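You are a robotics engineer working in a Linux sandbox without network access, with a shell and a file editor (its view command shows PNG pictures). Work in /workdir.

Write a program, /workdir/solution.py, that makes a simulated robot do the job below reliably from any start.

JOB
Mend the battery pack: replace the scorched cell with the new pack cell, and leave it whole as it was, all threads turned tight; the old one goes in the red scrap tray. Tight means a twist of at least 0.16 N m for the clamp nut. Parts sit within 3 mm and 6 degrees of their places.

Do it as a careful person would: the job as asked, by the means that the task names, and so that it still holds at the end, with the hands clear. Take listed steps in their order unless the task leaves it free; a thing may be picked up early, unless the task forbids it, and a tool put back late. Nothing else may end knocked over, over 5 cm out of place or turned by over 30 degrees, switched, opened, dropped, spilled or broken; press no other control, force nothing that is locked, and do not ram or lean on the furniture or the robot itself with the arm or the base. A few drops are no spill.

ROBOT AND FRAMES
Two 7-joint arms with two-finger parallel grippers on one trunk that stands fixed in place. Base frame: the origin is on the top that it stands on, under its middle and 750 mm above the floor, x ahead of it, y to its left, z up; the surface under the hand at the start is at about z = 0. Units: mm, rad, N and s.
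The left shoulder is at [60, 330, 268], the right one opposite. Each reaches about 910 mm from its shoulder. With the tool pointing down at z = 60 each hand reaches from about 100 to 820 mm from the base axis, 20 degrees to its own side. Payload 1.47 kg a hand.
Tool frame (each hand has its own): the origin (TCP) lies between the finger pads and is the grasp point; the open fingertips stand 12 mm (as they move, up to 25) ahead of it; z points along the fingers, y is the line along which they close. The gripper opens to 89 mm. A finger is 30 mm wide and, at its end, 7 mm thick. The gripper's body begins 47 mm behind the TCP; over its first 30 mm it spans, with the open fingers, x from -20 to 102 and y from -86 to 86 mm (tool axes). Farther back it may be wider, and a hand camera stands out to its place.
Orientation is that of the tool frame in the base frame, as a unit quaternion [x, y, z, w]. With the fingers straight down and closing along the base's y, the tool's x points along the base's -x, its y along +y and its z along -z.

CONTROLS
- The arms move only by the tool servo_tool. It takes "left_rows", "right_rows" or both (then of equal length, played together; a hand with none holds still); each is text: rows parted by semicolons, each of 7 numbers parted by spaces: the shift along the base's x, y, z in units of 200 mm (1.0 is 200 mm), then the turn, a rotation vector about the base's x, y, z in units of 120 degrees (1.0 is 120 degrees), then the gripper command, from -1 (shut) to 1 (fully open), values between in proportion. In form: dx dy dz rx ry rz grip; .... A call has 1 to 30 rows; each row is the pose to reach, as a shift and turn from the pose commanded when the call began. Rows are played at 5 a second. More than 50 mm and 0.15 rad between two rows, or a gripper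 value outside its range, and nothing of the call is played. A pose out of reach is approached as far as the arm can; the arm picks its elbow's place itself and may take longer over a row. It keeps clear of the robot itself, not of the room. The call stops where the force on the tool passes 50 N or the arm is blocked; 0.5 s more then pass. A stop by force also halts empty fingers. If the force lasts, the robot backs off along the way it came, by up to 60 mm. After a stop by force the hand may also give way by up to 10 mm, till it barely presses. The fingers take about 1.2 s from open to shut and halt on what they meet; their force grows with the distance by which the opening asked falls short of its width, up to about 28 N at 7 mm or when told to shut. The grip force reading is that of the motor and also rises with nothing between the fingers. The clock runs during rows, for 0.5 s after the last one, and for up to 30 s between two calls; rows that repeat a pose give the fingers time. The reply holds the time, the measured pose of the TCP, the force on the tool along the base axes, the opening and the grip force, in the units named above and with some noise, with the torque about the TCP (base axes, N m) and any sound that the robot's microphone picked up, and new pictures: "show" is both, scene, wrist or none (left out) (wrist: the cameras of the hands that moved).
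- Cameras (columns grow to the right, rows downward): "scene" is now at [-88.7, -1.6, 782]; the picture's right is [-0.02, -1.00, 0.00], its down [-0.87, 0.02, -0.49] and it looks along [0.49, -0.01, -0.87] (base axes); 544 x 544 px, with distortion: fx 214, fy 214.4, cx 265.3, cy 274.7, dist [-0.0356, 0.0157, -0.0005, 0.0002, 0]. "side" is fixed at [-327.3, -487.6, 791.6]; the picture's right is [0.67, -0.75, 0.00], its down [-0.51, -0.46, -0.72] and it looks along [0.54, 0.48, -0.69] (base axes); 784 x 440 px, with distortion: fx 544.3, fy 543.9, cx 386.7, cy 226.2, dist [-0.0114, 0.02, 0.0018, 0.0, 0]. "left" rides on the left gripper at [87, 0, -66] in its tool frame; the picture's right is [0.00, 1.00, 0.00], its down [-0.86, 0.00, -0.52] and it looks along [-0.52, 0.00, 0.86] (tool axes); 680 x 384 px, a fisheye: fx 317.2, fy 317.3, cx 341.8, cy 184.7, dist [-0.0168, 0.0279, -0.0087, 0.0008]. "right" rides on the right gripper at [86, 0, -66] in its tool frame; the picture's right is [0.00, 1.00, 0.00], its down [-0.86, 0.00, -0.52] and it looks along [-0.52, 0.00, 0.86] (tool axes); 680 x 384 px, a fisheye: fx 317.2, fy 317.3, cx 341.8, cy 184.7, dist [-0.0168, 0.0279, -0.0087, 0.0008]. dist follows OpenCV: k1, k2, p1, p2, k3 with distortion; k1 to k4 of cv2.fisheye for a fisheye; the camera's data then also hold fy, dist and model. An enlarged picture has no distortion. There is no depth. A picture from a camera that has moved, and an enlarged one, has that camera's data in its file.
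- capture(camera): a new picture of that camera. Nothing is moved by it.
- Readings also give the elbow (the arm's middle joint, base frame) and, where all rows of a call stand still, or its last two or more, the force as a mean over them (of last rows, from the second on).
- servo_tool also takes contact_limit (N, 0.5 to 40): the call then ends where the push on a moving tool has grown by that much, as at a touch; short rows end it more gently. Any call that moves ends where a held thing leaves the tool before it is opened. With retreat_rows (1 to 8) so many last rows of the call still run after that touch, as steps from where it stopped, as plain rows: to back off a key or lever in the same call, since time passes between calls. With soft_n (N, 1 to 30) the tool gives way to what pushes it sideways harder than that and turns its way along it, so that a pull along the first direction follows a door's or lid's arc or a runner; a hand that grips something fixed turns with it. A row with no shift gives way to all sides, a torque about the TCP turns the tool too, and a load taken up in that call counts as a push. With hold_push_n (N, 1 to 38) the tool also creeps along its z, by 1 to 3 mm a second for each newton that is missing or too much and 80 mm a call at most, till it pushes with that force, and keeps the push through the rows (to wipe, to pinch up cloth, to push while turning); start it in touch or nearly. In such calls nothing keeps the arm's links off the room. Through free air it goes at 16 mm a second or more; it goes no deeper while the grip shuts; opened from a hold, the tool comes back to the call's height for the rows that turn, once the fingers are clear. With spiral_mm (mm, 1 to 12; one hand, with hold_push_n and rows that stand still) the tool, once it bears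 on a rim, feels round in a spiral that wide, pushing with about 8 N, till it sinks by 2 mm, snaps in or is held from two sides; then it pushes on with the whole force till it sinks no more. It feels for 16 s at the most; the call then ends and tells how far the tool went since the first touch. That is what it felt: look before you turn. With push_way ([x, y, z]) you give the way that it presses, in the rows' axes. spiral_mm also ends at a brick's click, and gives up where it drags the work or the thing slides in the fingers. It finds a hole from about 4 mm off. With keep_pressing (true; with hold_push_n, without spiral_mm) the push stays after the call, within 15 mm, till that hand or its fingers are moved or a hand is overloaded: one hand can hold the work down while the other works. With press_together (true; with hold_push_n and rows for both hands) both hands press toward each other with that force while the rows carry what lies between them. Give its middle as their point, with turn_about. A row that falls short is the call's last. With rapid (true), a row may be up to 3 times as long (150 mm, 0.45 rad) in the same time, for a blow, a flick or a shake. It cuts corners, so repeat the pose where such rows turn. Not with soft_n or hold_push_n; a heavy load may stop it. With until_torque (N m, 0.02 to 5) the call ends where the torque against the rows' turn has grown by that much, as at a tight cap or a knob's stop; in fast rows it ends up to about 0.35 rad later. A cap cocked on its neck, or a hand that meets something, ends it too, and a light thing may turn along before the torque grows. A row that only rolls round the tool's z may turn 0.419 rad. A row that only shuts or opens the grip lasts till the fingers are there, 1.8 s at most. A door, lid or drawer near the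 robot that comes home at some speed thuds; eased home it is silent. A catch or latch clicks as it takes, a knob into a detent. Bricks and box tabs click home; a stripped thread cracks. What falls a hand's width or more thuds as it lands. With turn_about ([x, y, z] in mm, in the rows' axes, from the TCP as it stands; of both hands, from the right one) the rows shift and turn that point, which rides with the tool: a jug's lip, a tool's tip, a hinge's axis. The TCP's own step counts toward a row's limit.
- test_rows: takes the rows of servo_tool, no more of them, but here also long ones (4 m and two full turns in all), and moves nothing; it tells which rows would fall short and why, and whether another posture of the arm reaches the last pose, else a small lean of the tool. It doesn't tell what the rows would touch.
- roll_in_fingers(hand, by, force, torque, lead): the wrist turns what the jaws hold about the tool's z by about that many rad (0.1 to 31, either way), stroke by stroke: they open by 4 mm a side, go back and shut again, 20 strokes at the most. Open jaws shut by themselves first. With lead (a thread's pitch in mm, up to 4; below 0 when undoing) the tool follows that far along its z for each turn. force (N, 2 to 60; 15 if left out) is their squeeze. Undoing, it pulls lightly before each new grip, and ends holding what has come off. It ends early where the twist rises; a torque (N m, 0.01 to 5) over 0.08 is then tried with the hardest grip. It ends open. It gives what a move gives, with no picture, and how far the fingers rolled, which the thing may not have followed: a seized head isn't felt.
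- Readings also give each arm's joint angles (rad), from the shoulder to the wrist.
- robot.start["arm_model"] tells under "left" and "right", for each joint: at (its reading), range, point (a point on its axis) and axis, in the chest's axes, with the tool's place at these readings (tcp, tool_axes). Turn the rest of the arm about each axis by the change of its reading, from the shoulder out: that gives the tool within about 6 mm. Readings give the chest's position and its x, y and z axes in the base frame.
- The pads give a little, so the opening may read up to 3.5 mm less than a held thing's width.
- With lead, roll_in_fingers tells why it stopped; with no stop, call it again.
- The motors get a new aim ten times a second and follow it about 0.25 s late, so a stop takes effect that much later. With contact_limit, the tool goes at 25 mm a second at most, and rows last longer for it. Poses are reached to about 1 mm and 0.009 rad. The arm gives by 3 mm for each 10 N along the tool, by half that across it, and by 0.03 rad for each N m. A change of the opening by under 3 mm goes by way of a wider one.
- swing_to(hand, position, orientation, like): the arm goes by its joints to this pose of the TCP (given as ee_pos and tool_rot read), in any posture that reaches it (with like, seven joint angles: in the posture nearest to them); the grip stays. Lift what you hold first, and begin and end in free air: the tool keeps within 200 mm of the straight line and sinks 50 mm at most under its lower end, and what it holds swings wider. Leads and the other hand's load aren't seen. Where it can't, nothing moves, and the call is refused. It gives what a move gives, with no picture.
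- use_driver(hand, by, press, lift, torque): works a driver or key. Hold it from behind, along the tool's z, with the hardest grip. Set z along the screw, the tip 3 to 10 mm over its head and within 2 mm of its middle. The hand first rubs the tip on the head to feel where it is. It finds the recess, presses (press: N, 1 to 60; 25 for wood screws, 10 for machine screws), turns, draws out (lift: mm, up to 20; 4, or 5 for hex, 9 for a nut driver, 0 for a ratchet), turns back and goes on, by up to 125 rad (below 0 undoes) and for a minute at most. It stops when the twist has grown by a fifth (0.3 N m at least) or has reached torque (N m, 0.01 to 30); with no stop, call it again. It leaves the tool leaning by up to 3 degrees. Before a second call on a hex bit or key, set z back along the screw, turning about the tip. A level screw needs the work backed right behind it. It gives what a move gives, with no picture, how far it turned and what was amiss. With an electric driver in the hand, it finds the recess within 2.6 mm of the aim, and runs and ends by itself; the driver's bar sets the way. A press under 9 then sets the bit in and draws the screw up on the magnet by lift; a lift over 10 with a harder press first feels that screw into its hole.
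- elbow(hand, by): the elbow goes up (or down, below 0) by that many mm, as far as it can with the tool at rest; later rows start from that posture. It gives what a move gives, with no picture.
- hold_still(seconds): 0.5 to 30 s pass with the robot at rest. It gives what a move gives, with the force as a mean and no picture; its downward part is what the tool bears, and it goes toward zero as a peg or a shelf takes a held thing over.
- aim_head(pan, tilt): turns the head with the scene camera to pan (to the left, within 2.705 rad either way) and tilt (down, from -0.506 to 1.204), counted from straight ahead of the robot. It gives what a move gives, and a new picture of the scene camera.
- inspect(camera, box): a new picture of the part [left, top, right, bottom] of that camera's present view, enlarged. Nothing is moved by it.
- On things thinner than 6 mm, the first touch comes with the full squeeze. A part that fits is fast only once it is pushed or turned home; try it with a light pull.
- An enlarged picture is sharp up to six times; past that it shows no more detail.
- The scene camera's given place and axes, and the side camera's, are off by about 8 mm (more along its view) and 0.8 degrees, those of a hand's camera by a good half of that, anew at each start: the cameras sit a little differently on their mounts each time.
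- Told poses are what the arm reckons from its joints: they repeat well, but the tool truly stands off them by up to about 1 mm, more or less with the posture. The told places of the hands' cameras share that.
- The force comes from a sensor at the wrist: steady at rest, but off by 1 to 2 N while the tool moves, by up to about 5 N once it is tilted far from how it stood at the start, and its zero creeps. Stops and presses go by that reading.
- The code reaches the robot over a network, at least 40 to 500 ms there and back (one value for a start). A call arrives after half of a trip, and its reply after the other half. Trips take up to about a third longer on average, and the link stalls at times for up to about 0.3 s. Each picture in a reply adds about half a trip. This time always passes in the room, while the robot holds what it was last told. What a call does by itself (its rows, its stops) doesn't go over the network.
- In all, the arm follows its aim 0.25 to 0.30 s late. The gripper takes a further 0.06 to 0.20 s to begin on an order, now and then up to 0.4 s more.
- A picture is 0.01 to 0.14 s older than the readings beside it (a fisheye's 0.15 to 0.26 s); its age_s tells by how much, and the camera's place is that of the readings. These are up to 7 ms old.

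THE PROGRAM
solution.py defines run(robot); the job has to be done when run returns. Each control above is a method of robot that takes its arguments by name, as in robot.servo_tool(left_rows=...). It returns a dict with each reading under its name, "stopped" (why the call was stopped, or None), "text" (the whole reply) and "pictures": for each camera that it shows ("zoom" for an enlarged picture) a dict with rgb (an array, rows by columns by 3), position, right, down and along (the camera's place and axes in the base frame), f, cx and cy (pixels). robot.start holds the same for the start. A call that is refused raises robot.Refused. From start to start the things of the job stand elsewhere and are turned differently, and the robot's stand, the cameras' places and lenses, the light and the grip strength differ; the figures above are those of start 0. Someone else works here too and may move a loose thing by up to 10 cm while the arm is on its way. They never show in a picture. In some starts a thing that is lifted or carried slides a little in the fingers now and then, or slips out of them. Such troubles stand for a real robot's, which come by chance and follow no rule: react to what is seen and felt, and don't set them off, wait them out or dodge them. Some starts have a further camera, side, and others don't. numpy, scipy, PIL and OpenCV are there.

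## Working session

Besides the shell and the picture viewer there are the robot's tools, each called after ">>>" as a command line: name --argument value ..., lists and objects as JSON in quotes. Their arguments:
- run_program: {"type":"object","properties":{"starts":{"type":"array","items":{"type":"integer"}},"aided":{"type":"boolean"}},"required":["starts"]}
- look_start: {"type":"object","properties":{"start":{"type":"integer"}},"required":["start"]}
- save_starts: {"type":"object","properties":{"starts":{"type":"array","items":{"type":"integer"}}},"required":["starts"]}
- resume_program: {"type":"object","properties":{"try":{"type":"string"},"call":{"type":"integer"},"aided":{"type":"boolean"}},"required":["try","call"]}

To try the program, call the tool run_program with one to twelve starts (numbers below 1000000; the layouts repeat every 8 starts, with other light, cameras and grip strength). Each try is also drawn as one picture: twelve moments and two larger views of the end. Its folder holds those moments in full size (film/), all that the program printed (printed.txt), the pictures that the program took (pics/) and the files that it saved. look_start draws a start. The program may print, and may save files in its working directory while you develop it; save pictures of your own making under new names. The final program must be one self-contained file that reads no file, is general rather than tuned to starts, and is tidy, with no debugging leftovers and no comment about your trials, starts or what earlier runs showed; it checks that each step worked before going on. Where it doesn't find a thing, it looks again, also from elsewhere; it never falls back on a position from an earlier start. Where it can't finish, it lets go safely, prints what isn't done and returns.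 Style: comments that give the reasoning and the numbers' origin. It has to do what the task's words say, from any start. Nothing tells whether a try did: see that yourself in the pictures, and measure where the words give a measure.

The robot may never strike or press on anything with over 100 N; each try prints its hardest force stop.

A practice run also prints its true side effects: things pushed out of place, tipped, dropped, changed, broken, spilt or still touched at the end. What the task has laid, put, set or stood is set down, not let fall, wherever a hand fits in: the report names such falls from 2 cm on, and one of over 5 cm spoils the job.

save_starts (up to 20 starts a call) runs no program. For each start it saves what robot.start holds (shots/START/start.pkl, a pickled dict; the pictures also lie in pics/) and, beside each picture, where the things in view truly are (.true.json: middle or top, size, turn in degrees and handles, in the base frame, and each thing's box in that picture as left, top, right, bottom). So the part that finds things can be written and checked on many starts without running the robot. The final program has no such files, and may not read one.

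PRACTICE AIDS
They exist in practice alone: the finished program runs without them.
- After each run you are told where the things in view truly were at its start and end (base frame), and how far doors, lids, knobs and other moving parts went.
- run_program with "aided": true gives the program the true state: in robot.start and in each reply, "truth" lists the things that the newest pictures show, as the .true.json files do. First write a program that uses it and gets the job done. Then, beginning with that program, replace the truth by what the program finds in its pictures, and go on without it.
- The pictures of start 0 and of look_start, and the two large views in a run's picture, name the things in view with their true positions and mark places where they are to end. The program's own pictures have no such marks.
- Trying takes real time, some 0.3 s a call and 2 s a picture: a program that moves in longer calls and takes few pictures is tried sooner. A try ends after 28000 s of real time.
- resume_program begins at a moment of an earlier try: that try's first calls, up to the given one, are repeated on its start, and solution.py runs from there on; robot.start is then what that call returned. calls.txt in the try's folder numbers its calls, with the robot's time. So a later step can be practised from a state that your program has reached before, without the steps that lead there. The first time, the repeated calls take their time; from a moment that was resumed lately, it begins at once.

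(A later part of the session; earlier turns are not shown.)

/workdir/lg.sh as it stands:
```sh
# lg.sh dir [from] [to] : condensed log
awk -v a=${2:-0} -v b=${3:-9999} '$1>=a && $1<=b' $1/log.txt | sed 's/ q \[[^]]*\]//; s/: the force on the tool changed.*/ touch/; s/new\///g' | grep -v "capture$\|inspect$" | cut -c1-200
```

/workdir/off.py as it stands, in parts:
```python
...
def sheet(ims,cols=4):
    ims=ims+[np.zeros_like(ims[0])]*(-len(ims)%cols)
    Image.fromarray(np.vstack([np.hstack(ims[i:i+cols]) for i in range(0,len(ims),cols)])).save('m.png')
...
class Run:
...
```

>>> run_program --starts '[56,57,58,59]' --aided true

```text
start 56: the program ran to its end; ended at 1272 s after 693 calls; force stops 0; side effects: pack dead cell was dropped, not set down; picture: runs/039_start56/film.png
truly, at the start (base frame, mm): battery pack base middle [125.0, 43.0, 59.0], turned -83.0 degrees; pack cell middle [121.0, 81.0, 42.0], turned -83.0 degrees; pack cell middle [124.0, 56.0, 42.0], turned -83.0 degrees; pack cell middle [221.0, 313.0, 37.0], turned -66.0 degrees; pack cell middle [130.0, 4.0, 42.0], turned -83.0 degrees; cell spacer middle [125.0, 43.0, 60.0], turned -83.0 degrees; copper bus bar middle [125.0, 43.0, 78.0], turned -83.0 degrees; pressure pad middle [125.0, 43.0, 85.0], turned -83.0 degrees; protection board middle [125.0, 43.0, 94.0], turned -83.0 degrees; pack lid middle [125.0, 43.0, 102.0], turned -83.0 degrees; clamp nut middle [118.0, 106.0, 114.0], turned -83.0 degrees; clamp nut middle [133.0, -21.0, 114.0], turned -83.0 degrees; scorched cell middle [127.0, 30.0, 42.0], turned -83.0 degrees; red scrap tray top [200.0, -357.0, 4.0], turned -75.0 degrees; dust blower middle [328.0, 335.0, 56.0], turned -85.0 degrees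; leaflet middle [319.0, 2.0, 133.0], turned -90.0 degrees
truly, at the end (base frame, mm): battery pack base middle [129.0, 33.0, 59.0], turned -86.0 degrees; pack cell middle [126.0, 72.0, 42.0], turned -86.0 degrees; pack cell middle [128.0, 46.0, 42.0], turned -86.0 degrees; pack cell middle [129.0, 20.0, 42.0], turned -7.0 degrees; pack cell middle [131.0, -5.0, 42.0], turned -86.0 degrees; cell spacer middle [129.0, 34.0, 60.0], turned -86.0 degrees; pressure pad middle [128.0, 33.0, 85.0], turned -86.0 degrees; protection board middle [128.0, 33.0, 94.0], turned -86.0 degrees; pack lid middle [128.0, 33.0, 102.0], turned -86.0 degrees; clamp nut middle [124.0, 97.0, 114.0], turned -13.0 degrees; clamp nut middle [133.0, -31.0, 114.0], turned 80.0 degrees; scorched cell middle [209.0, -353.0, 13.0], turned 6.0 degrees; red scrap tray top [199.0, -357.0, 4.0], turned -75.0 degrees; dust blower middle [328.0, 335.0, 56.0], turned -85.0 degrees; leaflet middle [547.0, 445.0, 133.0], turned -90.0 degrees; spares tray middle [221.0, 313.0, 6.0], turned -66.0 degrees
231 Trying again: the scorched cell slipped out of the fingers
339 Trying again: the pressure pad has been moved
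690 Done: tightening the nuts

start 57: the program ran to its end; ended at 524 s after 321 calls; force stops 0; side effects: pack dead cell was dropped, not set down; picture: runs/039_start57/film.png
truly, at the start (base frame, mm): battery pack base middle [131.0, 45.0, 59.0], turned -83.0 degrees; pack cell middle [126.0, 83.0, 42.0], turned -83.0 degrees; pack cell middle [129.0, 58.0, 42.0], turned -83.0 degrees; pack cell middle [170.0, 326.0, 37.0], turned -86.0 degrees; pack cell middle [136.0, 6.0, 42.0], turned -83.0 degrees; cell spacer middle [131.0, 45.0, 60.0], turned -83.0 degrees; copper bus bar middle [131.0, 45.0, 78.0], turned -83.0 degrees; pressure pad middle [131.0, 45.0, 85.0], turned -83.0 degrees; protection board middle [131.0, 45.0, 94.0], turned -83.0 degrees; pack lid middle [131.0, 45.0, 102.0], turned -83.0 degrees; clamp nut middle [123.0, 108.0, 114.0], turned -83.0 degrees; clamp nut middle [139.0, -19.0, 114.0], turned -83.0 degrees; scorched cell middle [132.0, 32.0, 42.0], turned -83.0 degrees; red scrap tray top [189.0, -347.0, 4.0], turned -124.0 degrees; leaflet middle [318.0, 15.0, 133.0], turned -90.0 degrees; dust blower middle [328.0, 335.0, 56.0], turned -85.0 degrees
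truly, at the end (base frame, mm): battery pack base middle [130.0, 45.0, 59.0], turned -84.0 degrees; pack cell middle [126.0, 84.0, 43.0], turned -83.0 degrees; pack cell middle [129.0, 58.0, 43.0], turned -83.0 degrees; pack cell middle [170.0, 326.0, 37.0], turned -86.0 degrees; pack cell middle [134.0, 6.0, 43.0], turned -83.0 degrees; cell spacer middle [130.0, 45.0, 60.0], turned -84.0 degrees; copper bus bar middle [300.0, -366.0, 3.0], turned -91.0 degrees; pressure pad middle [360.0, -331.0, 4.0], turned -90.0 degrees; protection board middle [432.0, -535.0, 6.0], turned 90.0 degrees; pack lid middle [505.0, -534.0, 5.0], turned 90.0 degrees; clamp nut middle [240.0, -497.0, 8.0], turned 108.0 degrees; clamp nut middle [300.0, -474.0, 8.0], turned 91.0 degrees; scorched cell middle [140.0, -196.0, 9.0], turned -30.0 degrees; red scrap tray top [189.0, -347.0, 4.0], turned -124.0 degrees; dust blower middle [328.0, 335.0, 56.0], turned -85.0 degrees; leaflet middle [547.0, 445.0, 133.0], turned -90.0 degrees
226 Trying again: the scorched cell slipped out of the fingers
256 Trying again: the scorched cell has been moved
279 Trying again: the scorched cell has been moved
302 Trying again: the scorched cell has been moved
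318 Trying again: the scorched cell has been moved
318 Giving up: it did not work in 5 attempts
318 Not done: putting the scorched cell in the red tray; fitting the new cell; fitting the bus bar; fitting the pressure pad

start 58: the program ran to its end; ended at 1618 s after 758 calls; force stops 0; side effects: pack dead cell was dropped, not set down; picture: runs/039_start58/film.png
truly, at the start (base frame, mm): battery pack base middle [139.0, 31.0, 59.0], turned -95.0 degrees; pack cell middle [142.0, 70.0, 42.0], turned -95.0 degrees; pack cell middle [140.0, 44.0, 42.0], turned -95.0 degrees; pack cell middle [200.0, 304.0, 37.0], turned -57.0 degrees; pack cell middle [135.0, -8.0, 42.0], turned -95.0 degrees; cell spacer middle [139.0, 31.0, 60.0], turned -95.0 degrees; copper bus bar middle [139.0, 31.0, 78.0], turned -95.0 degrees; pressure pad middle [139.0, 31.0, 85.0], turned -95.0 degrees; protection board middle [139.0, 31.0, 94.0], turned -95.0 degrees; pack lid middle [139.0, 31.0, 102.0], turned -95.0 degrees; clamp nut middle [145.0, 95.0, 114.0], turned -95.0 degrees; clamp nut middle [133.0, -33.0, 114.0], turned -95.0 degrees; scorched cell middle [137.0, 18.0, 42.0], turned -95.0 degrees; red scrap tray top [210.0, -330.0, 4.0], turned -106.0 degrees; leaflet middle [318.0, 15.0, 133.0], turned -90.0 degrees; dust blower middle [328.0, 335.0, 56.0], turned -85.0 degrees
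truly, at the end (base frame, mm): battery pack base middle [138.0, 27.0, 59.0], turned -96.0 degrees; pack cell middle [142.0, 66.0, 42.0], turned -95.0 degrees; pack cell middle [140.0, 40.0, 42.0], turned -95.0 degrees; pack cell middle [138.0, 14.0, 42.0], turned -135.0 degrees; pack cell middle [134.0, -12.0, 42.0], turned -96.0 degrees; cell spacer middle [139.0, 27.0, 60.0], turned -96.0 degrees; copper bus bar middle [138.0, 27.0, 78.0], turned -96.0 degrees; pressure pad middle [138.0, 27.0, 85.0], turned -96.0 degrees; protection board middle [138.0, 27.0, 94.0], turned -96.0 degrees; pack lid middle [138.0, 27.0, 102.0], turned -96.0 degrees; clamp nut middle [145.0, 91.0, 114.0], turned -16.0 degrees; clamp nut middle [132.0, -37.0, 114.0], turned 85.0 degrees; scorched cell middle [230.0, -304.0, 13.0], turned 164.0 degrees; red scrap tray top [213.0, -329.0, 4.0], turned -107.0 degrees; dust blower middle [328.0, 335.0, 56.0], turned -85.0 degrees; leaflet middle [547.0, 445.0, 133.0], turned -90.0 degrees
227 Trying again: the scorched cell slipped out of the fingers
300 Trying again: the right arm did not get where it was sent
330 Trying again: the scorched cell has been moved
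755 Done: tightening the nuts

start 59: the program ran to its end; ended at 643 s after 278 calls; force stops 0; side effects: none; picture: runs/039_start59/film.png
truly, at the start (base frame, mm): battery pack base middle [108.0, -10.0, 59.0], turned -89.0 degrees; pack cell middle [107.0, 29.0, 42.0], turned -89.0 degrees; pack cell middle [108.0, 3.0, 42.0], turned -89.0 degrees; pack cell middle [201.0, 337.0, 37.0], turned -112.0 degrees; pack cell middle [109.0, -49.0, 42.0], turned -89.0 degrees; cell spacer middle [108.0, -10.0, 60.0], turned -89.0 degrees; copper bus bar middle [108.0, -10.0, 78.0], turned -89.0 degrees; pressure pad middle [108.0, -10.0, 85.0], turned -89.0 degrees; protection board middle [108.0, -10.0, 94.0], turned -89.0 degrees; pack lid middle [108.0, -10.0, 102.0], turned -89.0 degrees; clamp nut middle [106.0, 54.0, 114.0], turned -89.0 degrees; clamp nut middle [110.0, -74.0, 114.0], turned -89.0 degrees; scorched cell middle [108.0, -23.0, 42.0], turned -89.0 degrees; red scrap tray top [204.0, -347.0, 4.0], turned -64.0 degrees; cloth tray middle [543.0, -255.0, 11.0], turned -90.0 degrees; leaflet middle [301.0, -9.0, 133.0], turned -89.0 degrees
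truly, at the end (base frame, mm): battery pack base middle [110.0, -8.0, 59.0], turned -89.0 degrees; pack cell middle [109.0, 31.0, 43.0], turned -89.0 degrees; pack cell middle [110.0, 5.0, 43.0], turned -89.0 degrees; pack cell middle [201.0, 337.0, 37.0], turned -112.0 degrees; pack cell middle [110.0, -47.0, 43.0], turned -89.0 degrees; cell spacer middle [110.0, -9.0, 60.0], turned -90.0 degrees; copper bus bar middle [330.0, -335.0, 9.0], turned 88.0 degrees; pressure pad middle [324.0, -450.0, 4.0], turned -180.0 degrees; protection board middle [372.0, -331.0, 6.0], turned 90.0 degrees; pack lid middle [457.0, -534.0, 5.0], turned 90.0 degrees; clamp nut middle [228.0, -511.0, 8.0], turned 78.0 degrees; clamp nut middle [529.0, -474.0, 8.0], turned -105.0 degrees; scorched cell middle [110.0, -21.0, 43.0], turned -89.0 degrees; red scrap tray top [204.0, -347.0, 4.0], turned -64.0 degrees; dust blower middle [328.0, 335.0, 56.0], turned -85.0 degrees; leaflet middle [547.0, 445.0, 133.0], turned -90.0 degrees
204 Trying again: the bus bar slipped out of the fingers
228 Trying again: the fingers did not close on the bus bar
244 Trying again: the fingers did not close on the bus bar
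259 Trying again: the fingers did not close on the bus bar
275 Trying again: the fingers did not close on the bus bar
275 Giving up: it did not work in 5 attempts
275 Not done: taking off the bus bar; finding the scorched cell; putting the scorched cell in the red tray; fitting the new
```

```bash
cd /workdir; bash lg.sh runs/039_start59 194 229 | cut -c1-180; echo; bash lg.sh runs/039_start57 226 260 | grep "SIGHT\|##" | cut -c1-150; echo;  bash lg.sh runs/039_start58 226 375 | grep "SIGHT\|##\|grasp" | cut -c1-150;  cat > t16.py <<'E'
from off import *
ims=[]
for s,ns in ((59,(210,224)),(57,(240,256)),(58,(235,330)),(56,(240,250))):
    r=Run(f'runs/039_start{s}')
    for n in ns: ims.append(np.array(Image.open(r.file[max(k for k in r.calls if k<=n and 'zoom' not in r.file[k])]).convert('RGB')))
sheet(ims,2)
E
python3 t16.py
```

```text
195 t508 SIGHT bus bar [109.4 -9.1 81. 90.4 0. ] 0.94 0.94 0.94 0.95 ERR [-0.6 -1.1 0. ] 0.4 tilt 0
196 t512 take_off/take/reach_down/_travel2/travel r [109.4 -9.4 125.9] f [-0.3 -0. -0.1] tq 0.01 w 26.0 g 0.1  
197 t513 take_off/take/reach_down/settle r [109.4 -9.3 126. ] f [-0.3 -0.2 0.2] tq 0.0 w 26.0 g 0.0  
198 t516 take_off/take/reach_down/feel r [109.6 -9.2 101. ] f [-0.1 0.1 0. ] tq 0.01 w 26.0 g 0.0  
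199 t518 take_off/take/grasp/set_opening r [109.5 -9.2 101.1] f [-0.5 -0.3 0.2] tq 0.02 w 17.9 g 27.9  
200 t520 take_off/take/lift_load/lift_out r [109.4 -9.2 102.6] f [-0.3 -0.3 -1.1] tq 0.0 w 17.9 g 28.0  
201 t521 take_off/take/lift_load/lift_out r [109.5 -9.5 105.3] f [-0.3 -0.4 -1.1] tq 0.0 w 17.9 g 27.5  
202 t524 take_off/take/lift_load/lift_out r [109.1 -8.9 156.1] f [-0.2 -0.4 -1.2] tq -0.01 w 17.9 g 28.0  
202 t524 ROUTE [109. -9. 172. 90. 0.] [ 151. -170. 172. 0. 0.] [ 312. -330. 172. -90. 0.]
203 t524 take_off/park/parking_place/<genexpr>/leads_to/reaches test_rows every row is in reach
203 t524 ROUTE [109. -9. 172. 90. 0.] [ 151. -170. 172. 0. 0.] [ 312. -330. 172. -90. 0.]
204 t533 take_off/park/set_down/_travel2/travel r [ 312.4 -329.4 89.5] f [-0.2 -0.2 0. ] tq 0.0 w 0.0 g 20.4  ['heard: thud']
204 t533 ## Trying again: the bus bar slipped out of the fingers
205 t534 back_off/set_opening r [ 311.8 -329.4 89. ] f [-0.3 -0.4 0.2] tq 0.0 w 8.1 g 0.1  
206 t537 back_off r [ 311.9 -329.6 128.9] f [-0.2 -0.5 -0.1] tq -0.01 w 8.1 g 0.1  
207 t539 look_for/locate/lookouts/_travel2/travel r [ 312.9 -329.5 159.6] f [-0.3 -0.4 0.3] tq 0.0 w 38.1 g 0.1  
210 t539 SIGHT bus bar [ 336.4 -334.3 6. 267.4 -0. ] 0.41 0.44 0.28 0.25 0.25 ERR [ 6.4 0.7 -12. ] 0.4 tilt 90
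211 t543 look_for/locate/_travel2/travel r [ 336.6 -334.1 96.1] f [ 0.4 -0.3 -0.1] tq 0.01 w 38.1 g 0.0  
214 t543 SIGHT bus bar [ 335.1 -334.3 12.2 267.4 -0. ] 0.36 0.44 0.34 0.36 0.26 ERR [ 5.1 0.7 -5.8] 0.4 tilt 90
215 t548 take_off/pick_up/locate/lookouts/_travel2/travel r [ 335.1 -334.3 102.3] f [-0.2 -0.4 0.2] tq 0.0 w 38.1 g 0.0  
218 t548 SIGHT bus bar [ 335.4 -334.7 16.3 267.4 -0. ] 0.40 0.43 0.35 0.36 0.27 ERR [ 5.4 0.3 -1.7] 0.4 tilt 90
219 t548 take_off/pick_up/plan_grip/leads_to/reaches test_rows every row is in reach
220 t553 take_off/pick_up/_travel2/travel r [ 335.2 -334.2 70.9] f [-0.1 -0.5 0.2] tq 0.01 w 31.9 g 0.0  
223 t553 SIGHT bus bar [ 335.3 -334.7 16.9 267.4 -0. ] 0.39 0.44 0.39 0.36 0.25 ERR [ 5.3 0.3 -1.1] 0.4 tilt 90
224 t558 take_off/pick_up/take/reach_down/_travel2/travel r [ 335.5 -334.1 61.8] f [-0.2 -0.4 0.3] tq 0.0 w 31.9 g 0.1  
225 t559 take_off/pick_up/take/reach_down/settle r [ 335.6 -334.1 61.8] f [-0.2 -0.3 0.3] tq 0.01 w 31.9 g 0.1  
226 t561 take_off/pick_up/take/reach_down/settle r [ 335.7 -335.1 63. ] f [-0.3 -0.3 0.2] tq 0.0 w 31.9 g 0.1  
227 t564 take_off/pick_up/take/reach_down/feel r [ 335.6 -334.9 37.8] f [-0.2 -0.4 0.6] tq 0.0 w 31.9 g 0.0  
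228 t566 take_off/pick_up/take/grasp/set_opening r [ 335.3 -335. 38.2] f [-0.8 -0.3 1.5] tq 0.02 w 6.4 g 27.7  
228 t566 ## Trying again: the fingers did not close on the bus bar
229 t567 back_off/set_opening r [ 334.9 -335.3 37.1] f [-0.5 -0.3 1.1] tq 0.01 w 14.0 g 0.1  

226 t466 ## Trying again: the scorched cell slipped out of the fingers
234 t471 SIGHT scorched cell False 0.12 0.29 0.17 0.00 0.00 False
235 t471 SIGHT scorched cell [ 140.4 -194.3 18. 60.5 0. ] 0.92 0.89 0.92 ERR [ 0.4 1.7 -3. ] -89.5 tilt 90
241 t474 SIGHT scorched cell False 0.21 0.27 0.17 0.21 0.17 False
242 t474 SIGHT scorched cell [ 140.2 -194.2 18. 60.3 0. ] 0.83 0.86 0.83 0.88 ERR [ 0.2 1.8 -3. ] -89.7 tilt 90
248 t477 SIGHT scorched cell False 0.23 0.29 0.29 0.29 0.29 False
249 t477 SIGHT scorched cell [ 140.2 -194.2 18. 60.2 0. ] 0.81 0.80 0.81 0.88 ERR [ 0.2 1.8 -3. ] -89.8 tilt 90
256 t481 SIGHT scorched cell [ 149.1 -183.9 20.8 61.2 -9.9] 0.44 0.59 0.45 0.55 0.36 ERR [ 9.1 12.1 -0.2] -88.8 tilt 90
256 t481 ## Trying again: the scorched cell has been moved

227 t570 ## Trying again: the scorched cell slipped out of the fingers
235 t576 SIGHT scorched cell False 0.19 0.31 0.31 0.10 0.06 False
236 t576 SIGHT scorched cell False 0.16 0.09 0.14 0.16 0.08 0.12 0.19 0.19 False
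242 t583 SIGHT scorched cell False 0.23 0.27 0.17 0.00 0.00 False
246 t583 SIGHT scorched cell False 0.31 0.50 0.00 0.00 0.00 False
252 t593 SIGHT scorched cell False 0.25 0.25 0.19 0.08 0.06 False
256 t593 SIGHT scorched cell False 0.22 0.50 0.14 0.14 0.09 False
262 t602 SIGHT scorched cell False 0.15 0.25 0.23 0.00 0.00 False
263 t602 SIGHT scorched cell [ 238.3 -479.3 18. 8.6 0. ] 0.75 0.75 0.73 ERR [-0.7 -0.3 -4. ] 89.6 tilt 90
269 t612 SIGHT scorched cell False 0.27 0.31 0.17 0.23 0.17 False
270 t612 SIGHT scorched cell [ 237.9 -479.1 18. 8.9 0. ] 0.69 0.69 0.67 0.72 ERR [-1.1 -0.1 -4. ] 89.9 tilt 90
276 t618 SIGHT scorched cell False 0.23 0.33 0.17 0.25 0.17 False
277 t618 SIGHT scorched cell [ 237.9 -479.1 18. 9. 0. ] 0.73 0.73 0.67 0.73 ERR [-1.1 -0.1 -4. ] -90.0 tilt 90
284 t626 SIGHT scorched cell [ 237.4 -479.4 18. 8.5 0. ] 0.33 0.69 0.39 0.64 0.66 ERR [-1.6 -0.4 -4. ] 89.5 tilt 90
289 t640 scrap/pick_up/take/grasp/set_opening r [ 252.5 -477.4 26.3] f [-0.3 -0.3 0.2] tq 0.0 w 18.5 g 28.1  
295 t649 SIGHT red tray [ 210.9 -330.1 26. 74.3 0. ] 0.70 0.70 0.70 0.67 ERR [ 0.9 -0.1 0. ] 0.3 tilt None
300 t662 ## Trying again: the right arm did not get where it was sent
314 t690 SIGHT spacer [138.8 29.7 64. 84.5 0. ] 0.67 0.66 0.66 0.61 ERR [-0.2 -0.3 0. ] -0.5 tilt 0
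322 t703 SIGHT scorched cell False 0.23 0.35 0.25 0.35 0.10 False
323 t703 SIGHT scorched cell [ 349.1 -461.8 18. 90. 0. ] 0.56 0.78 0.69 0.73 0.78 ERR [ 0.1 -0.8 -4. ] 90.0 tilt 90
330 t710 SIGHT scorched cell False 0.59 0.62 0.53 0.62 0.62 False
330 t710 ## Trying again: the scorched cell has been moved
338 t720 SIGHT scorched cell False 0.29 0.27 0.19 0.21 0.19 False
339 t720 SIGHT scorched cell [ 348.9 -461.7 18. 90. 0. ] 0.47 0.80 0.66 0.77 0.78 ERR [-0.1 -0.7 -4. ] -90.0 tilt 90
346 t727 SIGHT scorched cell [ 349.4 -460.8 18. 90.8 0. ] 0.55 0.72 0.48 0.61 0.64 ERR [ 0.4 0.2 -4. ] -89.2 tilt 90
351 t742 scrap/pick_up/take/grasp/set_opening r [ 350. -460.5 26.4] f [-0.3 -0.2 0.3] tq -0.01 w 18.5 g 28.0  
358 t751 SIGHT red tray [ 210. -330.4 26. 74.3 0. ] 0.73 0.73 0.73 0.59 0.77 0.75 0.77 0.60 ERR [ 0. -0.4 0. ] 0.3 tilt None
368 t771 SIGHT red tray [ 213.7 -329.6 26. 73.5 0. ] 0.67 0.67 0.70 0.63 ERR [ 0.7 -0.6 0. ] 0.5 tilt None
374 t776 SIGHT scorched cell False 0.31 0.35 0.25 0.23 0.23 False
375 t776 SIGHT scorched cell [ 229.7 -304.9 22. 74.5 0. ] 0.66 0.75 0.72 0.73 0.75 ERR [-0.3 -0.9 -4. ] -89.5 tilt 90
375 t776 ## Done: putting the scorched cell in the red tray
```

View /workdir/m.png

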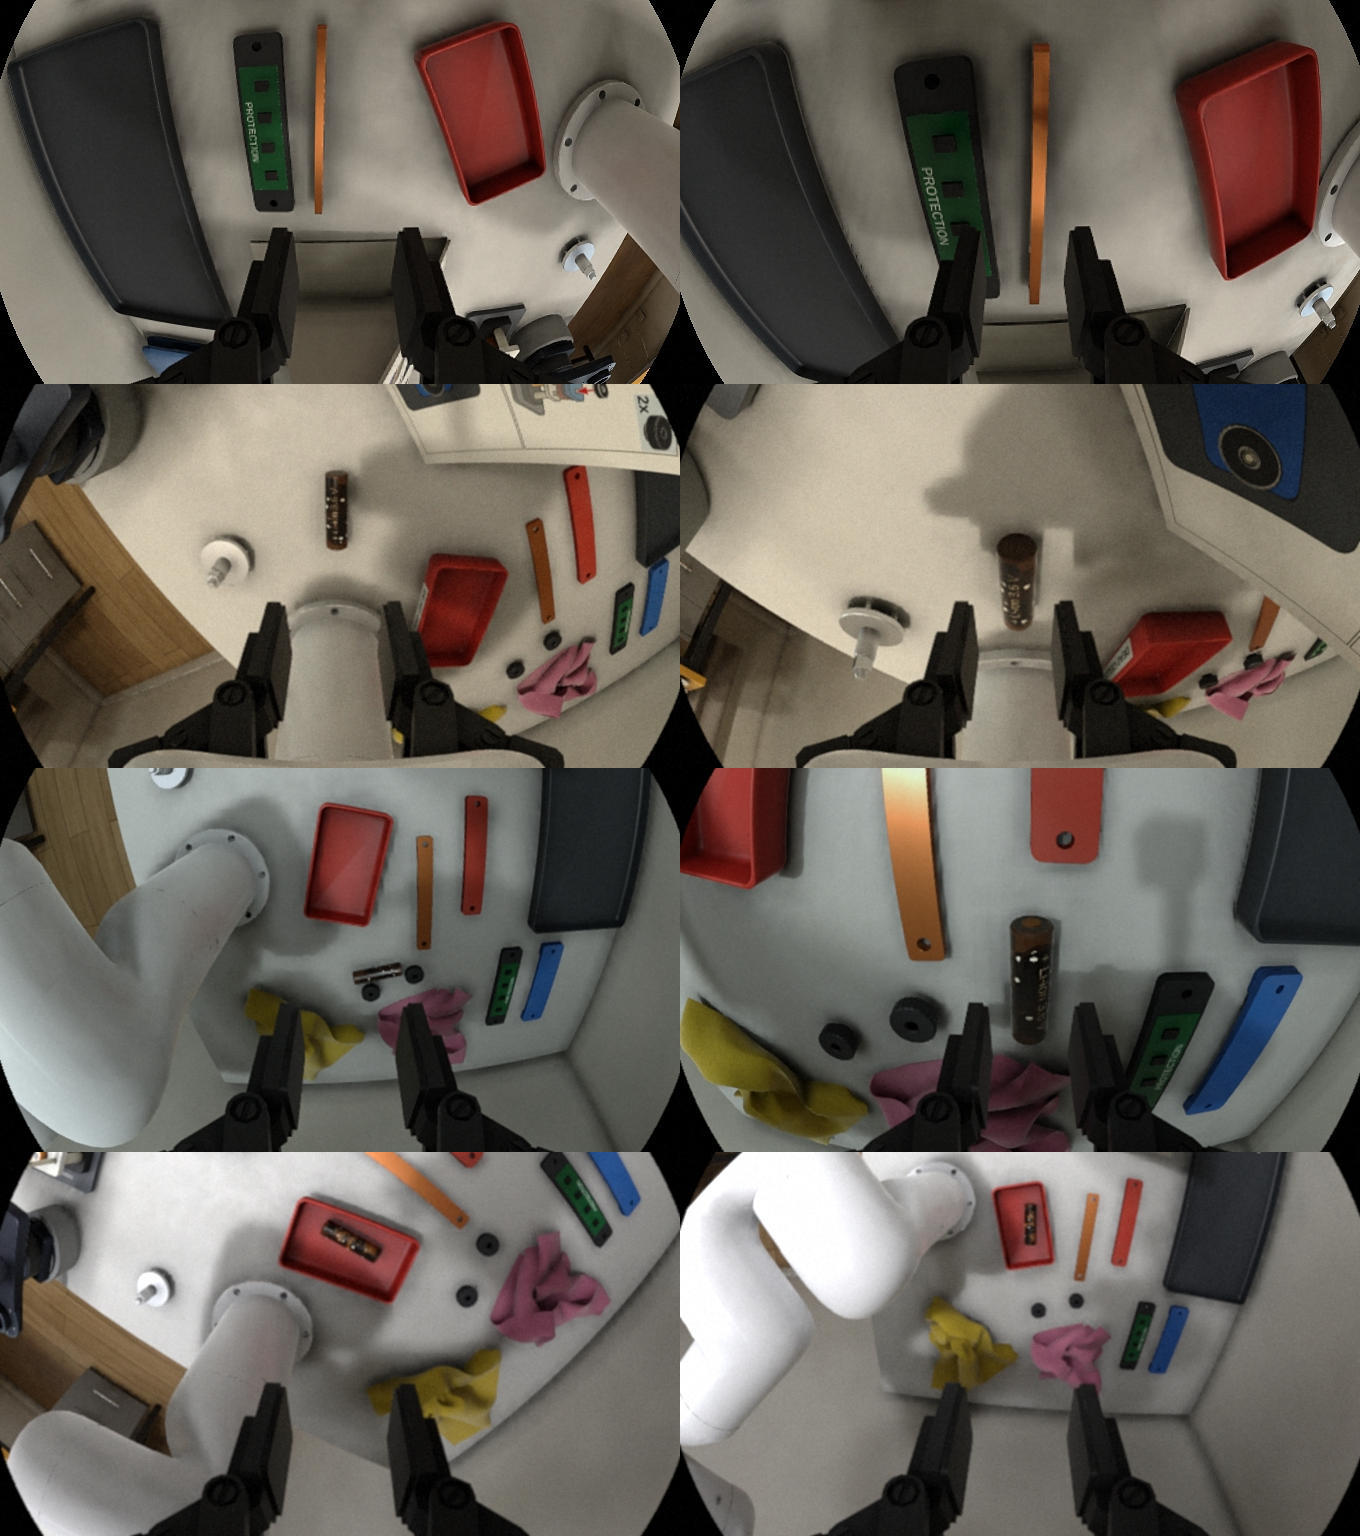

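```bash
cd /workdir; ls; wc -l src/*; cat build.sh dev.sh; cat src/a_parts.py src/b_sight.py
```

```text
__pycache__
a1.py
build.sh
col.py
dbg.py
dev.sh
e.py
e1.py
e2.py
fix.pkl
fix5.pkl
geo.py
inj.py
kin.py
lg.sh
lib0.py
m.png
m2.png
meas.py
mont.py
off.py
ortho.py
pics
plans.py
pr.sh
pri.py
qplot.py
qs.py
rep.py
res.py
runs
shots
sol.py
solution.py
src
src_bak30
src_bak38
start0
summ.py
t1.py
t10.py
t11.py
t12.py
t13.py
t14.py
t15.py
t16.py
t17.py
t18.py
t1b.py
t2.py
t3.py
t4.py
t5.py
t6.py
t7.py
t8.py
t9.py
x1.py
x2.py
x3.py
x4.py
x5.py
x6.py
x7.py
x8.py
  198 src/a_parts.py
  245 src/b_sight.py
  230 src/c_arm.py
  112 src/d_room.py
  667 src/e_job.py
 1452 total
cd /workdir; cat src/*.py > ${1:-sol.py}
cd /workdir; bash build.sh; cat sol.py dbg.py > solution.py; python3 -m pyflakes sol.py 2>/dev/null; python3 -c "import sol"
"""Mend the battery pack.

The pack is a stack on two threaded posts: four cells in a spacer, then a bus
bar, a pad, a board and a lid, clamped by two nuts. The program takes the nuts
and the plates off and parks them on free table, stands the scorched cell in the
red tray, puts the new one in its place and builds the stack up again.

Each thing is looked at just before it is touched and measured again in the
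fingers before it is fitted, since things may be moved, slide or slip out.
Lengths are in mm and angles in rad, in the base frame unless said otherwise.
"""
import itertools
from collections import namedtuple

import cv2
import numpy as np
from scipy.optimize import least_squares
from scipy.spatial.transform import Rotation

UP = np.array([0.0, 0.0, 1.0])
DEG = np.pi / 180


class Stuck(Exception):
    """The job cannot go on."""


class Misfit(Exception):
    """A step has not worked, but may with a new look and a new grip."""


class Lost(Misfit):
    """A part has left the fingers before its time and has to be looked for."""

    def __init__(self, thing, how):
        super().__init__(f'the {thing.name} {how}')
        self.thing = thing


def wrap(angle, period=2 * np.pi):
    return (angle + period / 2) % period - period / 2


def at(place, z):
    return np.array([place[0], place[1], z], float)


def towards(heading):
    return np.array([np.cos(heading), np.sin(heading), 0.0])


def apart(a, b):
    return float(np.hypot(a[0] - b[0], a[1] - b[1]))


# ------------------------------------------------------------------ the parts

class Shape(namedtuple('Shape', 'length width corner')):
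    """A rectangle with round corners; a disc where all of it is corner."""

    def distance(self, x, y):
        """Signed distance from the outline, negative inside."""
        a = np.abs(x) - self.length / 2 + self.corner
        b = np.abs(y) - self.width / 2 + self.corner
        outside = np.hypot(np.maximum(a, 0), np.maximum(b, 0))
        return outside + np.minimum(np.maximum(a, b), 0) - self.corner

    def outline(self):
        """Points round the outline, and the outward direction at each."""
        half = np.array([self.length / 2 - self.corner, self.width / 2 - self.corner, 0])
        normals = [towards(a) for a in np.arange(7.5, 360, 15) * DEG]
        cores = [np.sign(n) * half for n in normals]
        for along, across, spacing in ((0, 1, 5), (1, 0, 2)):
            for s in np.linspace(-1, 1, int(2 * half[along] / spacing)):
                for side in (-1, 1):
                    normals.append(side * np.eye(3)[across])
                    cores.append((normals[-1] + s * np.eye(3)[along]) * half)
        return np.array(cores) + self.corner * np.array(normals), np.array(normals)


def disc(diameter):
    return Shape(diameter, diameter, diameter / 2)


# A thing's pose is (x, y, z, heading, pitch, roll): the middle of its top face
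# and the turn of its long axis. It is described to the cameras in two ways.
# A Patch serves the rough search: at height z the colour fills the band `has`
# and is missing from the band `lacks` (distances from the shape's outline).
# A Rim serves the exact fit: the outline of a face of that colour at (x, z),
# with an upright wall of the same colour reaching `wall` below it. For a
# `barrel`, it is the cut along the axis of a lying cylinder.
Patch = namedtuple('Patch', 'colour shape z has lacks', defaults=(0, (-99, 0), (1, 7)))
Rim = namedtuple('Rim', 'colour shape wall x z barrel', defaults=(0, 0, 0, False))


class Thing:
    def __init__(self, name, shape, height, patches=(), rims=(), seat=None, station=0.0):
        self.name = name
        self.forms = [(shape, height, patches, rims)]       # one for each way in which it may rest
        self.assume(self.forms[0])
        self.seat = seat                # height of its top when it is in the pack
        self.station = station          # its place along the pack
        self.in_pack = seat is not None
        self.pose = None                # where it was last seen or put

    def assume(self, form):
        self.shape, self.height, self.patches, self.rims = form

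    @property
    def round(self):
        return self.shape.length == self.shape.width

    def covers(self, place, margin=0):
        return self.shape.distance(*turn_of(self.pose).inv().apply(place[:3] - self.pose[:3])[:2]) < margin

    def holds(self, thing):
        """Whether the other thing is within this one, and not resting on top of it."""
        return self.covers(thing.pose, -8) and thing.pose[2] - thing.height < self.pose[2] - 3


# Sizes and heights are measured on the parts themselves.
POST = 64.0                             # from the pack's middle to a post
POST_TOP = 118.0
CELL_TOP = 75.0
SPACER_TOP = 64.0
BASE_TOP = 10.0
CELL_STATIONS = (-39.0, -13.0, 13.0, 39.0)
PITCH = 1.0                             # of the posts' thread
TRAY_FLOOR = 4.0
CELL_CAP = disc(14.2)                   # the white end of a sound cell, 1.3 mm under its pole
NUT_RIM = Rim('dark', disc(25.6), 8.5, z=-0.5)


def plate(name, colour, shape, height, seat):
    return Thing(name, shape, height, [Patch(colour, shape)], [Rim(colour, shape, 6)], seat)


def make_plates():
    """The plates from the lowest up. The board is known by its green print."""
    green = Shape(100.5, 28.2, 0.5)
    return [plate('bus bar', 'orange', Shape(146, 18, 4), 6, 81),
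            plate('pressure pad', 'red', Shape(146, 26, 6), 8, 89),
            Thing('protection board', Shape(146, 34, 7), 8, [Patch('green', green)],
                  [Rim('green', green, z=0.5)], 97),
            plate('lid', 'blue', Shape(150, 40, 6), 10, 107)]


def make_nut(name, station):
    # Seen aslant, the wall widens the black blot by up to 5 mm.
    patch = Patch('dark', disc(26), -5, (-99, 0), (5, 10))
    return Thing(name, disc(26), 15, [patch], [NUT_RIM], 122, station)


def make_new_cell():
    patches = [Patch('orange', CELL_CAP, -1, (0, 2), (-99, -1)),
               Patch('orange', disc(18), -58, (-99, -2), (3, 9))]
    rims = [Rim('pale', CELL_CAP, z=-1.3), Rim('orange', disc(18), 63, z=-1.3)]
    cell = Thing('new cell', disc(18), 65, patches, rims, CELL_TOP)
    cell.in_pack = False
    return cell


def make_scorched_cell():
    """Its black skin mirrors what is round it, but its pole is always tarnished."""
    pole = disc(8)
    patches = [Patch('orange', pole, 0, (-99, -0.5), (1, 4)), Patch('pale', pole, -1, (1, 4), (-99, -0.5))]
    rims = [Rim('orange', pole, 1), Rim('pale', disc(17.2), z=-1.3)]
    cell = Thing('scorched cell', disc(18), 65, patches, rims, CELL_TOP)
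    side = Shape(63.5, 18, 1)
    cell.forms.append((side, 18, [Patch('dark', side, -9, lacks=(4, 10))], [Rim('dark', side, z=-9, barrel=True)]))
    return cell


def make_spacer():
    shape = Shape(146, 34, 6)
    patches = [Patch('light', shape, 0, (-6, 0)), Patch('orange', Shape(96, 18, 9), 6)]
    rims = [Rim('light', shape, 8)] + [Rim('pale', CELL_CAP, 0, x, 9.7) for x in CELL_STATIONS]
    return Thing('spacer', shape, 8, patches, rims, SPACER_TOP)


def make_frame():
    """The rest of the pack, which only has to be kept clear of."""
    return [Thing('base', Shape(170, 90, 8), 20, seat=20),
            Thing('cells', Shape(96, 18, 9), 65, seat=CELL_TOP),
            *(Thing('post', disc(6), 110, seat=POST_TOP, station=x) for x in (-POST, POST))]


def make_tray():
    shape = Shape(130, 76, 8)
    return Thing('red tray', shape, 26, [Patch('red', shape, -8)], [Rim('red', shape, 20)])


def make_drawing():
    """The lid as the leaflet shows it from above; it tells where the leaflet stands."""
    shape = Shape(104, 28, 4)
    return Thing('leaflet', shape, 43, [Patch('blue', shape), Patch('dark', shape, 0, (3, 10), (-99, -3))])


# -------------------------------------------------------------------- seeing

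# Hue (degrees), saturation and value of each colour, once the picture is scaled
# so that the table is white with value 1. Hue hardly changes with the light.
# The board's green is glossy and nearly washed out where it mirrors the arm.
COLOURS = {'red': ((-15, 13), (0.4, 1), (0.08, 9)),
           'orange': ((15, 55), (0.35, 1), (0.15, 9)),
           'green': ((105, 170), (0.08, 1), (0.05, 9)),
           'blue': ((205, 235), (0.45, 1), (0.15, 9)),
           'pale': ((-60, 300), (0, 0.3), (0.15, 9)),
           'table': ((-60, 300), (0, 0.2), (0.42, 9))}
SEEN = 0.35                             # share of an outline that must lie on edges; chance gives up to 0.25


class View:
    """A picture and the camera that took it.

    `fix` is how the camera truly sits on its mount: a turn and a shift in its
    own axes. `white` is taken from the picture unless it is given.
    """

    def __init__(self, picture, fix=np.zeros(6), white=None):
        self.lens = picture
        rgb = picture['rgb'].astype(np.float32)
        self.white = self.white_of(rgb) if white is None else white
        self.rgb = cv2.GaussianBlur(rgb / self.white, (0, 0), 0.7)
        self.hsv = cv2.cvtColor(self.rgb, cv2.COLOR_RGB2HSV)
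        self.hsv[..., 0] = (self.hsv[..., 0] + 60) % 360 - 60
        self.masks = {}
        self.correct(fix)

    @staticmethod
    def white_of(rgb):
        """The table, the leaflet and the arms are the palest things in any wide view."""
        pixels = rgb[::3, ::3].reshape(-1, 3)
        pixels = pixels[pixels.max(1) < 250]
        paleness = pixels.min(1)
        low, high = np.percentile(paleness, [75, 95])
        return np.maximum(np.median(pixels[(paleness >= low) & (paleness <= high)], 0), 1)

    def correct(self, fix):
        told = np.array([self.lens[k] for k in ('right', 'down', 'along')], float).T
        self.axes = told @ Rotation.from_rotvec(fix[:3]).as_matrix()
        self.origin = np.array(self.lens['position']) + told @ fix[3:]

    def project(self, points):
        lens = self.lens
        q = (points - self.origin) @ self.axes
        xy = q[..., :2] / np.maximum(q[..., 2:], 1e-3)
        r = np.maximum(np.linalg.norm(xy, axis=-1, keepdims=True), 1e-9)
        if lens.get('model') == 'fisheye':
            t = np.arctan(r)
            xy = xy * t / r * np.polyval([*lens['dist'][::-1], 1], t * t)
        elif lens.get('dist') is not None:
            xy = xy * (1 + lens['dist'][0] * r ** 2 + lens['dist'][1] * r ** 4)
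        return xy * [lens['f'], lens.get('fy', lens['f'])] + [lens['cx'], lens['cy']]

    def mask(self, colour):
        """How far each pixel has the colour. Sheen and shade leave dark and light a matter of degree."""
        if colour not in self.masks:
            if colour in COLOURS:
                low, high = np.array(COLOURS[colour]).T
                mask = ((self.hsv >= low) & (self.hsv <= high)).all(-1)
            else:
                dark = np.clip(-np.log(self.hsv[..., 2] / 1.3 + 1e-6) / 2, 0, 1.2)
                mask = dark if colour == 'dark' else 1 - dark
            self.masks[colour] = mask.astype(np.float32)
        return self.masks[colour]

    @staticmethod
    def read(image, pixels, outside=0.0):
        pixels = np.clip(pixels, -9, 9999).astype(np.float32)
        return cv2.remap(image, pixels, None, cv2.INTER_LINEAR, borderValue=[outside] * 3)

    def from_above(self, colour, centre, z, span, step, outside=0.0):
        """Where the level z shows that colour: a map by (x, y) round `centre`, and its places."""
        ticks = np.arange(-round(span / step), round(span / step) + 1) * step
        places = np.stack(np.meshgrid(centre[0] + ticks, centre[1] + ticks, z, indexing='ij'), -1)[:, :, 0]
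        return self.read(self.mask(colour), self.project(places), outside), places

    def share(self, colour, centre, radius):
        """How much of a level square round that point shows the colour."""
        return float(self.from_above(colour, centre, centre[2], radius, radius / 6)[0].mean())

    def paleness(self, centre, radius):
        """The mean of the weakest colour channel over such a square: 1 for white."""
        places = self.from_above('pale', centre, centre[2], radius, radius / 6)[1]
        return float(self.read(self.rgb, self.project(places)).min(-1).mean())


def rough_poses(view, thing, centre, z, span, count=3):
    """The likeliest level poses of a thing with its top at z, within `span` of `centre`."""
    step = 1.0 if thing.shape.width < 20 and thing.round else 2.0
    size = int((thing.shape.length / 2 + 16) / step)
    x, y = np.mgrid[-size:size + 1, -size:size + 1] * step
    maps = [view.from_above(p.colour, centre, z + p.z, span + size * step, step) for p in thing.patches]
    headings = [0.0] if thing.round else np.arange(0, 180, 4) * DEG
    scores = []
    for heading in headings:
        c, s = np.cos(heading), np.sin(heading)
        score = 0
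        for patch, (colour_map, _) in zip(thing.patches, maps):
            d = patch.shape.distance(c * x + s * y, c * y - s * x)
            has, lacks = ((d > low) & (d <= high) for low, high in (patch.has, patch.lacks))
            score += cv2.filter2D(colour_map, -1, has / has.sum() - lacks / lacks.sum())
        scores.append(score[size:-size, size:-size] / len(maps))
    scores, places = np.array(scores), maps[0][1][size:-size, size:-size]
    poses = []
    while len(poses) < count and scores.max() > 0.3:
        k, i, j = np.unravel_index(scores.argmax(), scores.shape)
        poses.append(np.array([*places[i, j, :2], z, headings[k], 0, 0]))
        scores[:, np.linalg.norm(places - places[i, j], axis=-1) < thing.shape.length / 2 + 12] = 0
    return poses


def turn_of(pose):
    return Rotation.from_euler('ZYX', pose[3:6])


class Outline:
    """The rims of a thing as points that can be matched with a picture's edges."""

    def __init__(self, rims):
        parts = [(rim, *rim.shape.outline()) for rim in rims]
        self.points = np.vstack([points + [rim.x, 0, rim.z] for rim, points, _ in parts])
        self.normals = np.vstack([normals for _, _, normals in parts])
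        self.walls = np.concatenate([[rim.wall] * len(points) for rim, points, _ in parts])
        self.colours = np.concatenate([[rim.colour] * len(points) for rim, points, _ in parts])
        self.barrel = rims[0].barrel

    def match(self, view, pose, reach):
        """Looks across the outline, `reach` mm either way, for the edge of the face.

        Returns the matched points (in the thing's frame), their edges in the
        picture, and the edges' normals in mm per pixel.
        """
        turn = turn_of(pose)
        # Where a wall faces the camera, the colour ends at its foot.
        eye = turn.inv().apply(view.origin - pose[:3])
        facing = np.sum((eye - self.points) * self.normals, 1) > 0
        local = self.points - np.outer(self.walls * facing, UP)
        if self.barrel:
            # A cylinder is as wide from every side, and its ends arch towards the camera.
            x, y, z = local.T
            arched = np.c_[x, y, np.sqrt(np.abs(z ** 2 - y ** 2))]
            local = Rotation.from_euler('x', np.arctan2(-eye[1], eye[2])).apply(arched) + np.outer(z, UP)
        world = turn.apply(local) + pose[:3]
        pixels = view.project(world)
        tangent = view.project(world + 0.1 * turn.apply(np.cross(UP, self.normals))) - pixels
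        normal = tangent[:, ::-1] * [-1, 1] / (np.linalg.norm(tangent, axis=1, keepdims=True) + 1e-12)
        normal *= np.sign(np.sum(normal * (view.project(world + turn.apply(self.normals)) - pixels), 1))[:, None]
        scale = view.lens['f'] / np.linalg.norm(world - view.origin, axis=1)

        offsets = np.outer(np.maximum(reach * scale, 3.5), np.linspace(-1, 1, 33))
        lines = pixels[:, None] + offsets[..., None] * normal[:, None]
        # The root evens out the contrast of lit and shaded edges.
        profile = np.sqrt(view.read(view.rgb, lines))
        slope = np.linalg.norm(profile[:, 4:] - profile[:, :-4], axis=-1)
        aside = (np.maximum(scale, 2.5)[:, None] * normal)[:, None]
        ends = np.zeros(offsets.shape, bool)
        for colour in set(self.colours):
            own = self.colours == colour
            within, beyond = (view.read(view.mask(colour), (lines + side * aside)[own]) for side in (-1, 1))
            ends[own] = (within > 0.3) & (beyond < within - 0.08)
        # Stacked parts give edges close together: the face's own is the first clear one from within.
        middle = slope[:, 1:-1]
        peaks = (middle >= slope[:, :-2]) & (middle > slope[:, 2:]) & ends[:, 3:-3]
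        peaks &= middle > np.maximum(0.45 * np.where(peaks, middle, 0).max(1, keepdims=True), 0.015)
        rows, k = np.arange(len(local)), peaks.argmax(1)
        before, top, after = (slope[rows, k + i] for i in range(3))
        between = (before - after) / np.minimum(2 * (before - 2 * top + after), -1e-9)
        edges = pixels + normal * (offsets[rows, k + 3] + between * offsets[:, 17])[:, None]
        seen = ((lines >= 0) & (lines <= np.array(view.rgb.shape[1::-1]) - 1)).all((1, 2))
        good = seen & peaks.any(1)
        return local[good], edges[good], (normal / scale[:, None])[good]


def adjust(sightings, guess, spread, reaches=(6, 4, 2.5, 1.5, 1.5)):
    """Changes the numbers in `guess` until the outlines lie on the pictures' edges.

    `sightings(numbers)` lists (view, outline, pose); `spread` is how far each
    number may be off, 0 if it is known. Returns the numbers and the share of the
    outlines that then has an edge within 0.5 mm (or within 0.7 pixels).
    """
    numbers, spread = np.array(guess, float), np.array(spread, float)
    free = np.flatnonzero(spread)
    for reach in reaches:
        matches = [outline.match(view, pose, reach) for view, outline, pose in sightings(numbers)]

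        def misfit(values):
            return np.concatenate([
                np.sum((view.project(turn_of(pose).apply(local) + pose[:3]) - edges) * normals, 1)
                for (view, _, pose), (local, edges, normals) in zip(sightings(values), matches)])

        error = misfit(numbers)
        slopes = np.array([misfit(numbers + 1e-3 * spread * np.eye(len(spread))[i]) - error for i in free]).T * 1e3
        strayed, change = (numbers - guess)[free] / spread[free], np.zeros(len(free))
        # Least squares in which stray edges count less and less. Neighbouring
        # points err together, so each counts as if it were good to 0.7 mm only.
        for tolerance in reach / np.array([2, 4, 8]):
            weight = 2 / (1 + ((error + slopes @ change) / tolerance) ** 2)
            change = -np.linalg.solve((slopes.T * weight) @ slopes + np.eye(len(free)),
                                      (slopes.T * weight) @ error + strayed)
        numbers[free] += change * spread[free]
    pixel = np.concatenate([np.linalg.norm(normals, axis=1) for _, _, normals in matches])
    close = np.abs(misfit(numbers)) < np.maximum(0.5, 0.7 * pixel)
    return numbers, close.sum() / sum(len(outline.points) for _, outline, _ in sightings(numbers))


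def fit_pose(view, rims, guess, spread, **options):
    outline = Outline(rims)
    return adjust(lambda pose: [(view, outline, pose)], guess, spread, **options)


def best_fit(view, rims, guesses, spread, **options):
    """The pose that fits best from any of the guesses, and how well it fits."""
    return max((fit_pose(view, rims, guess, spread, **options) for guess in guesses), key=lambda fit: fit[1])


def mounting(views, poses, outline, z):
    """The camera's fix by which its views of one thing at height z agree.

    `poses` are what each view shows by itself. Returns the thing's true pose,
    the fix, and how well the two fit the views.
    """
    def pixels(view, pose):
        return view.project(turn_of(pose).apply(outline.points) + pose[:3]).ravel()

    def sightings(numbers):
        for view in views:
            view.correct(numbers[6:])
        return [(view, outline, numbers[:6]) for view in views]

    def misfit(change):
        expected = [pixels(view, pose) for view, _, pose in sightings(guess + change * spread)]
        return np.r_[0.2 * (np.concatenate(expected) - seen), change]

    seen = np.concatenate([pixels(view, pose) for view, pose in zip(views, poses)])
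    guess = np.r_[at(poses[-1], z), poses[-1][3], np.zeros(8)]
    spread = np.array([10, 10, 0, 0.1, 0, 0] + [0.008] * 3 + [4] * 3)
    guess = guess + least_squares(misfit, np.zeros(12)).x * spread
    numbers, quality = adjust(sightings, guess, spread, reaches=(2, 1.5, 1.5))
    return numbers[:6], numbers[6:], quality
```

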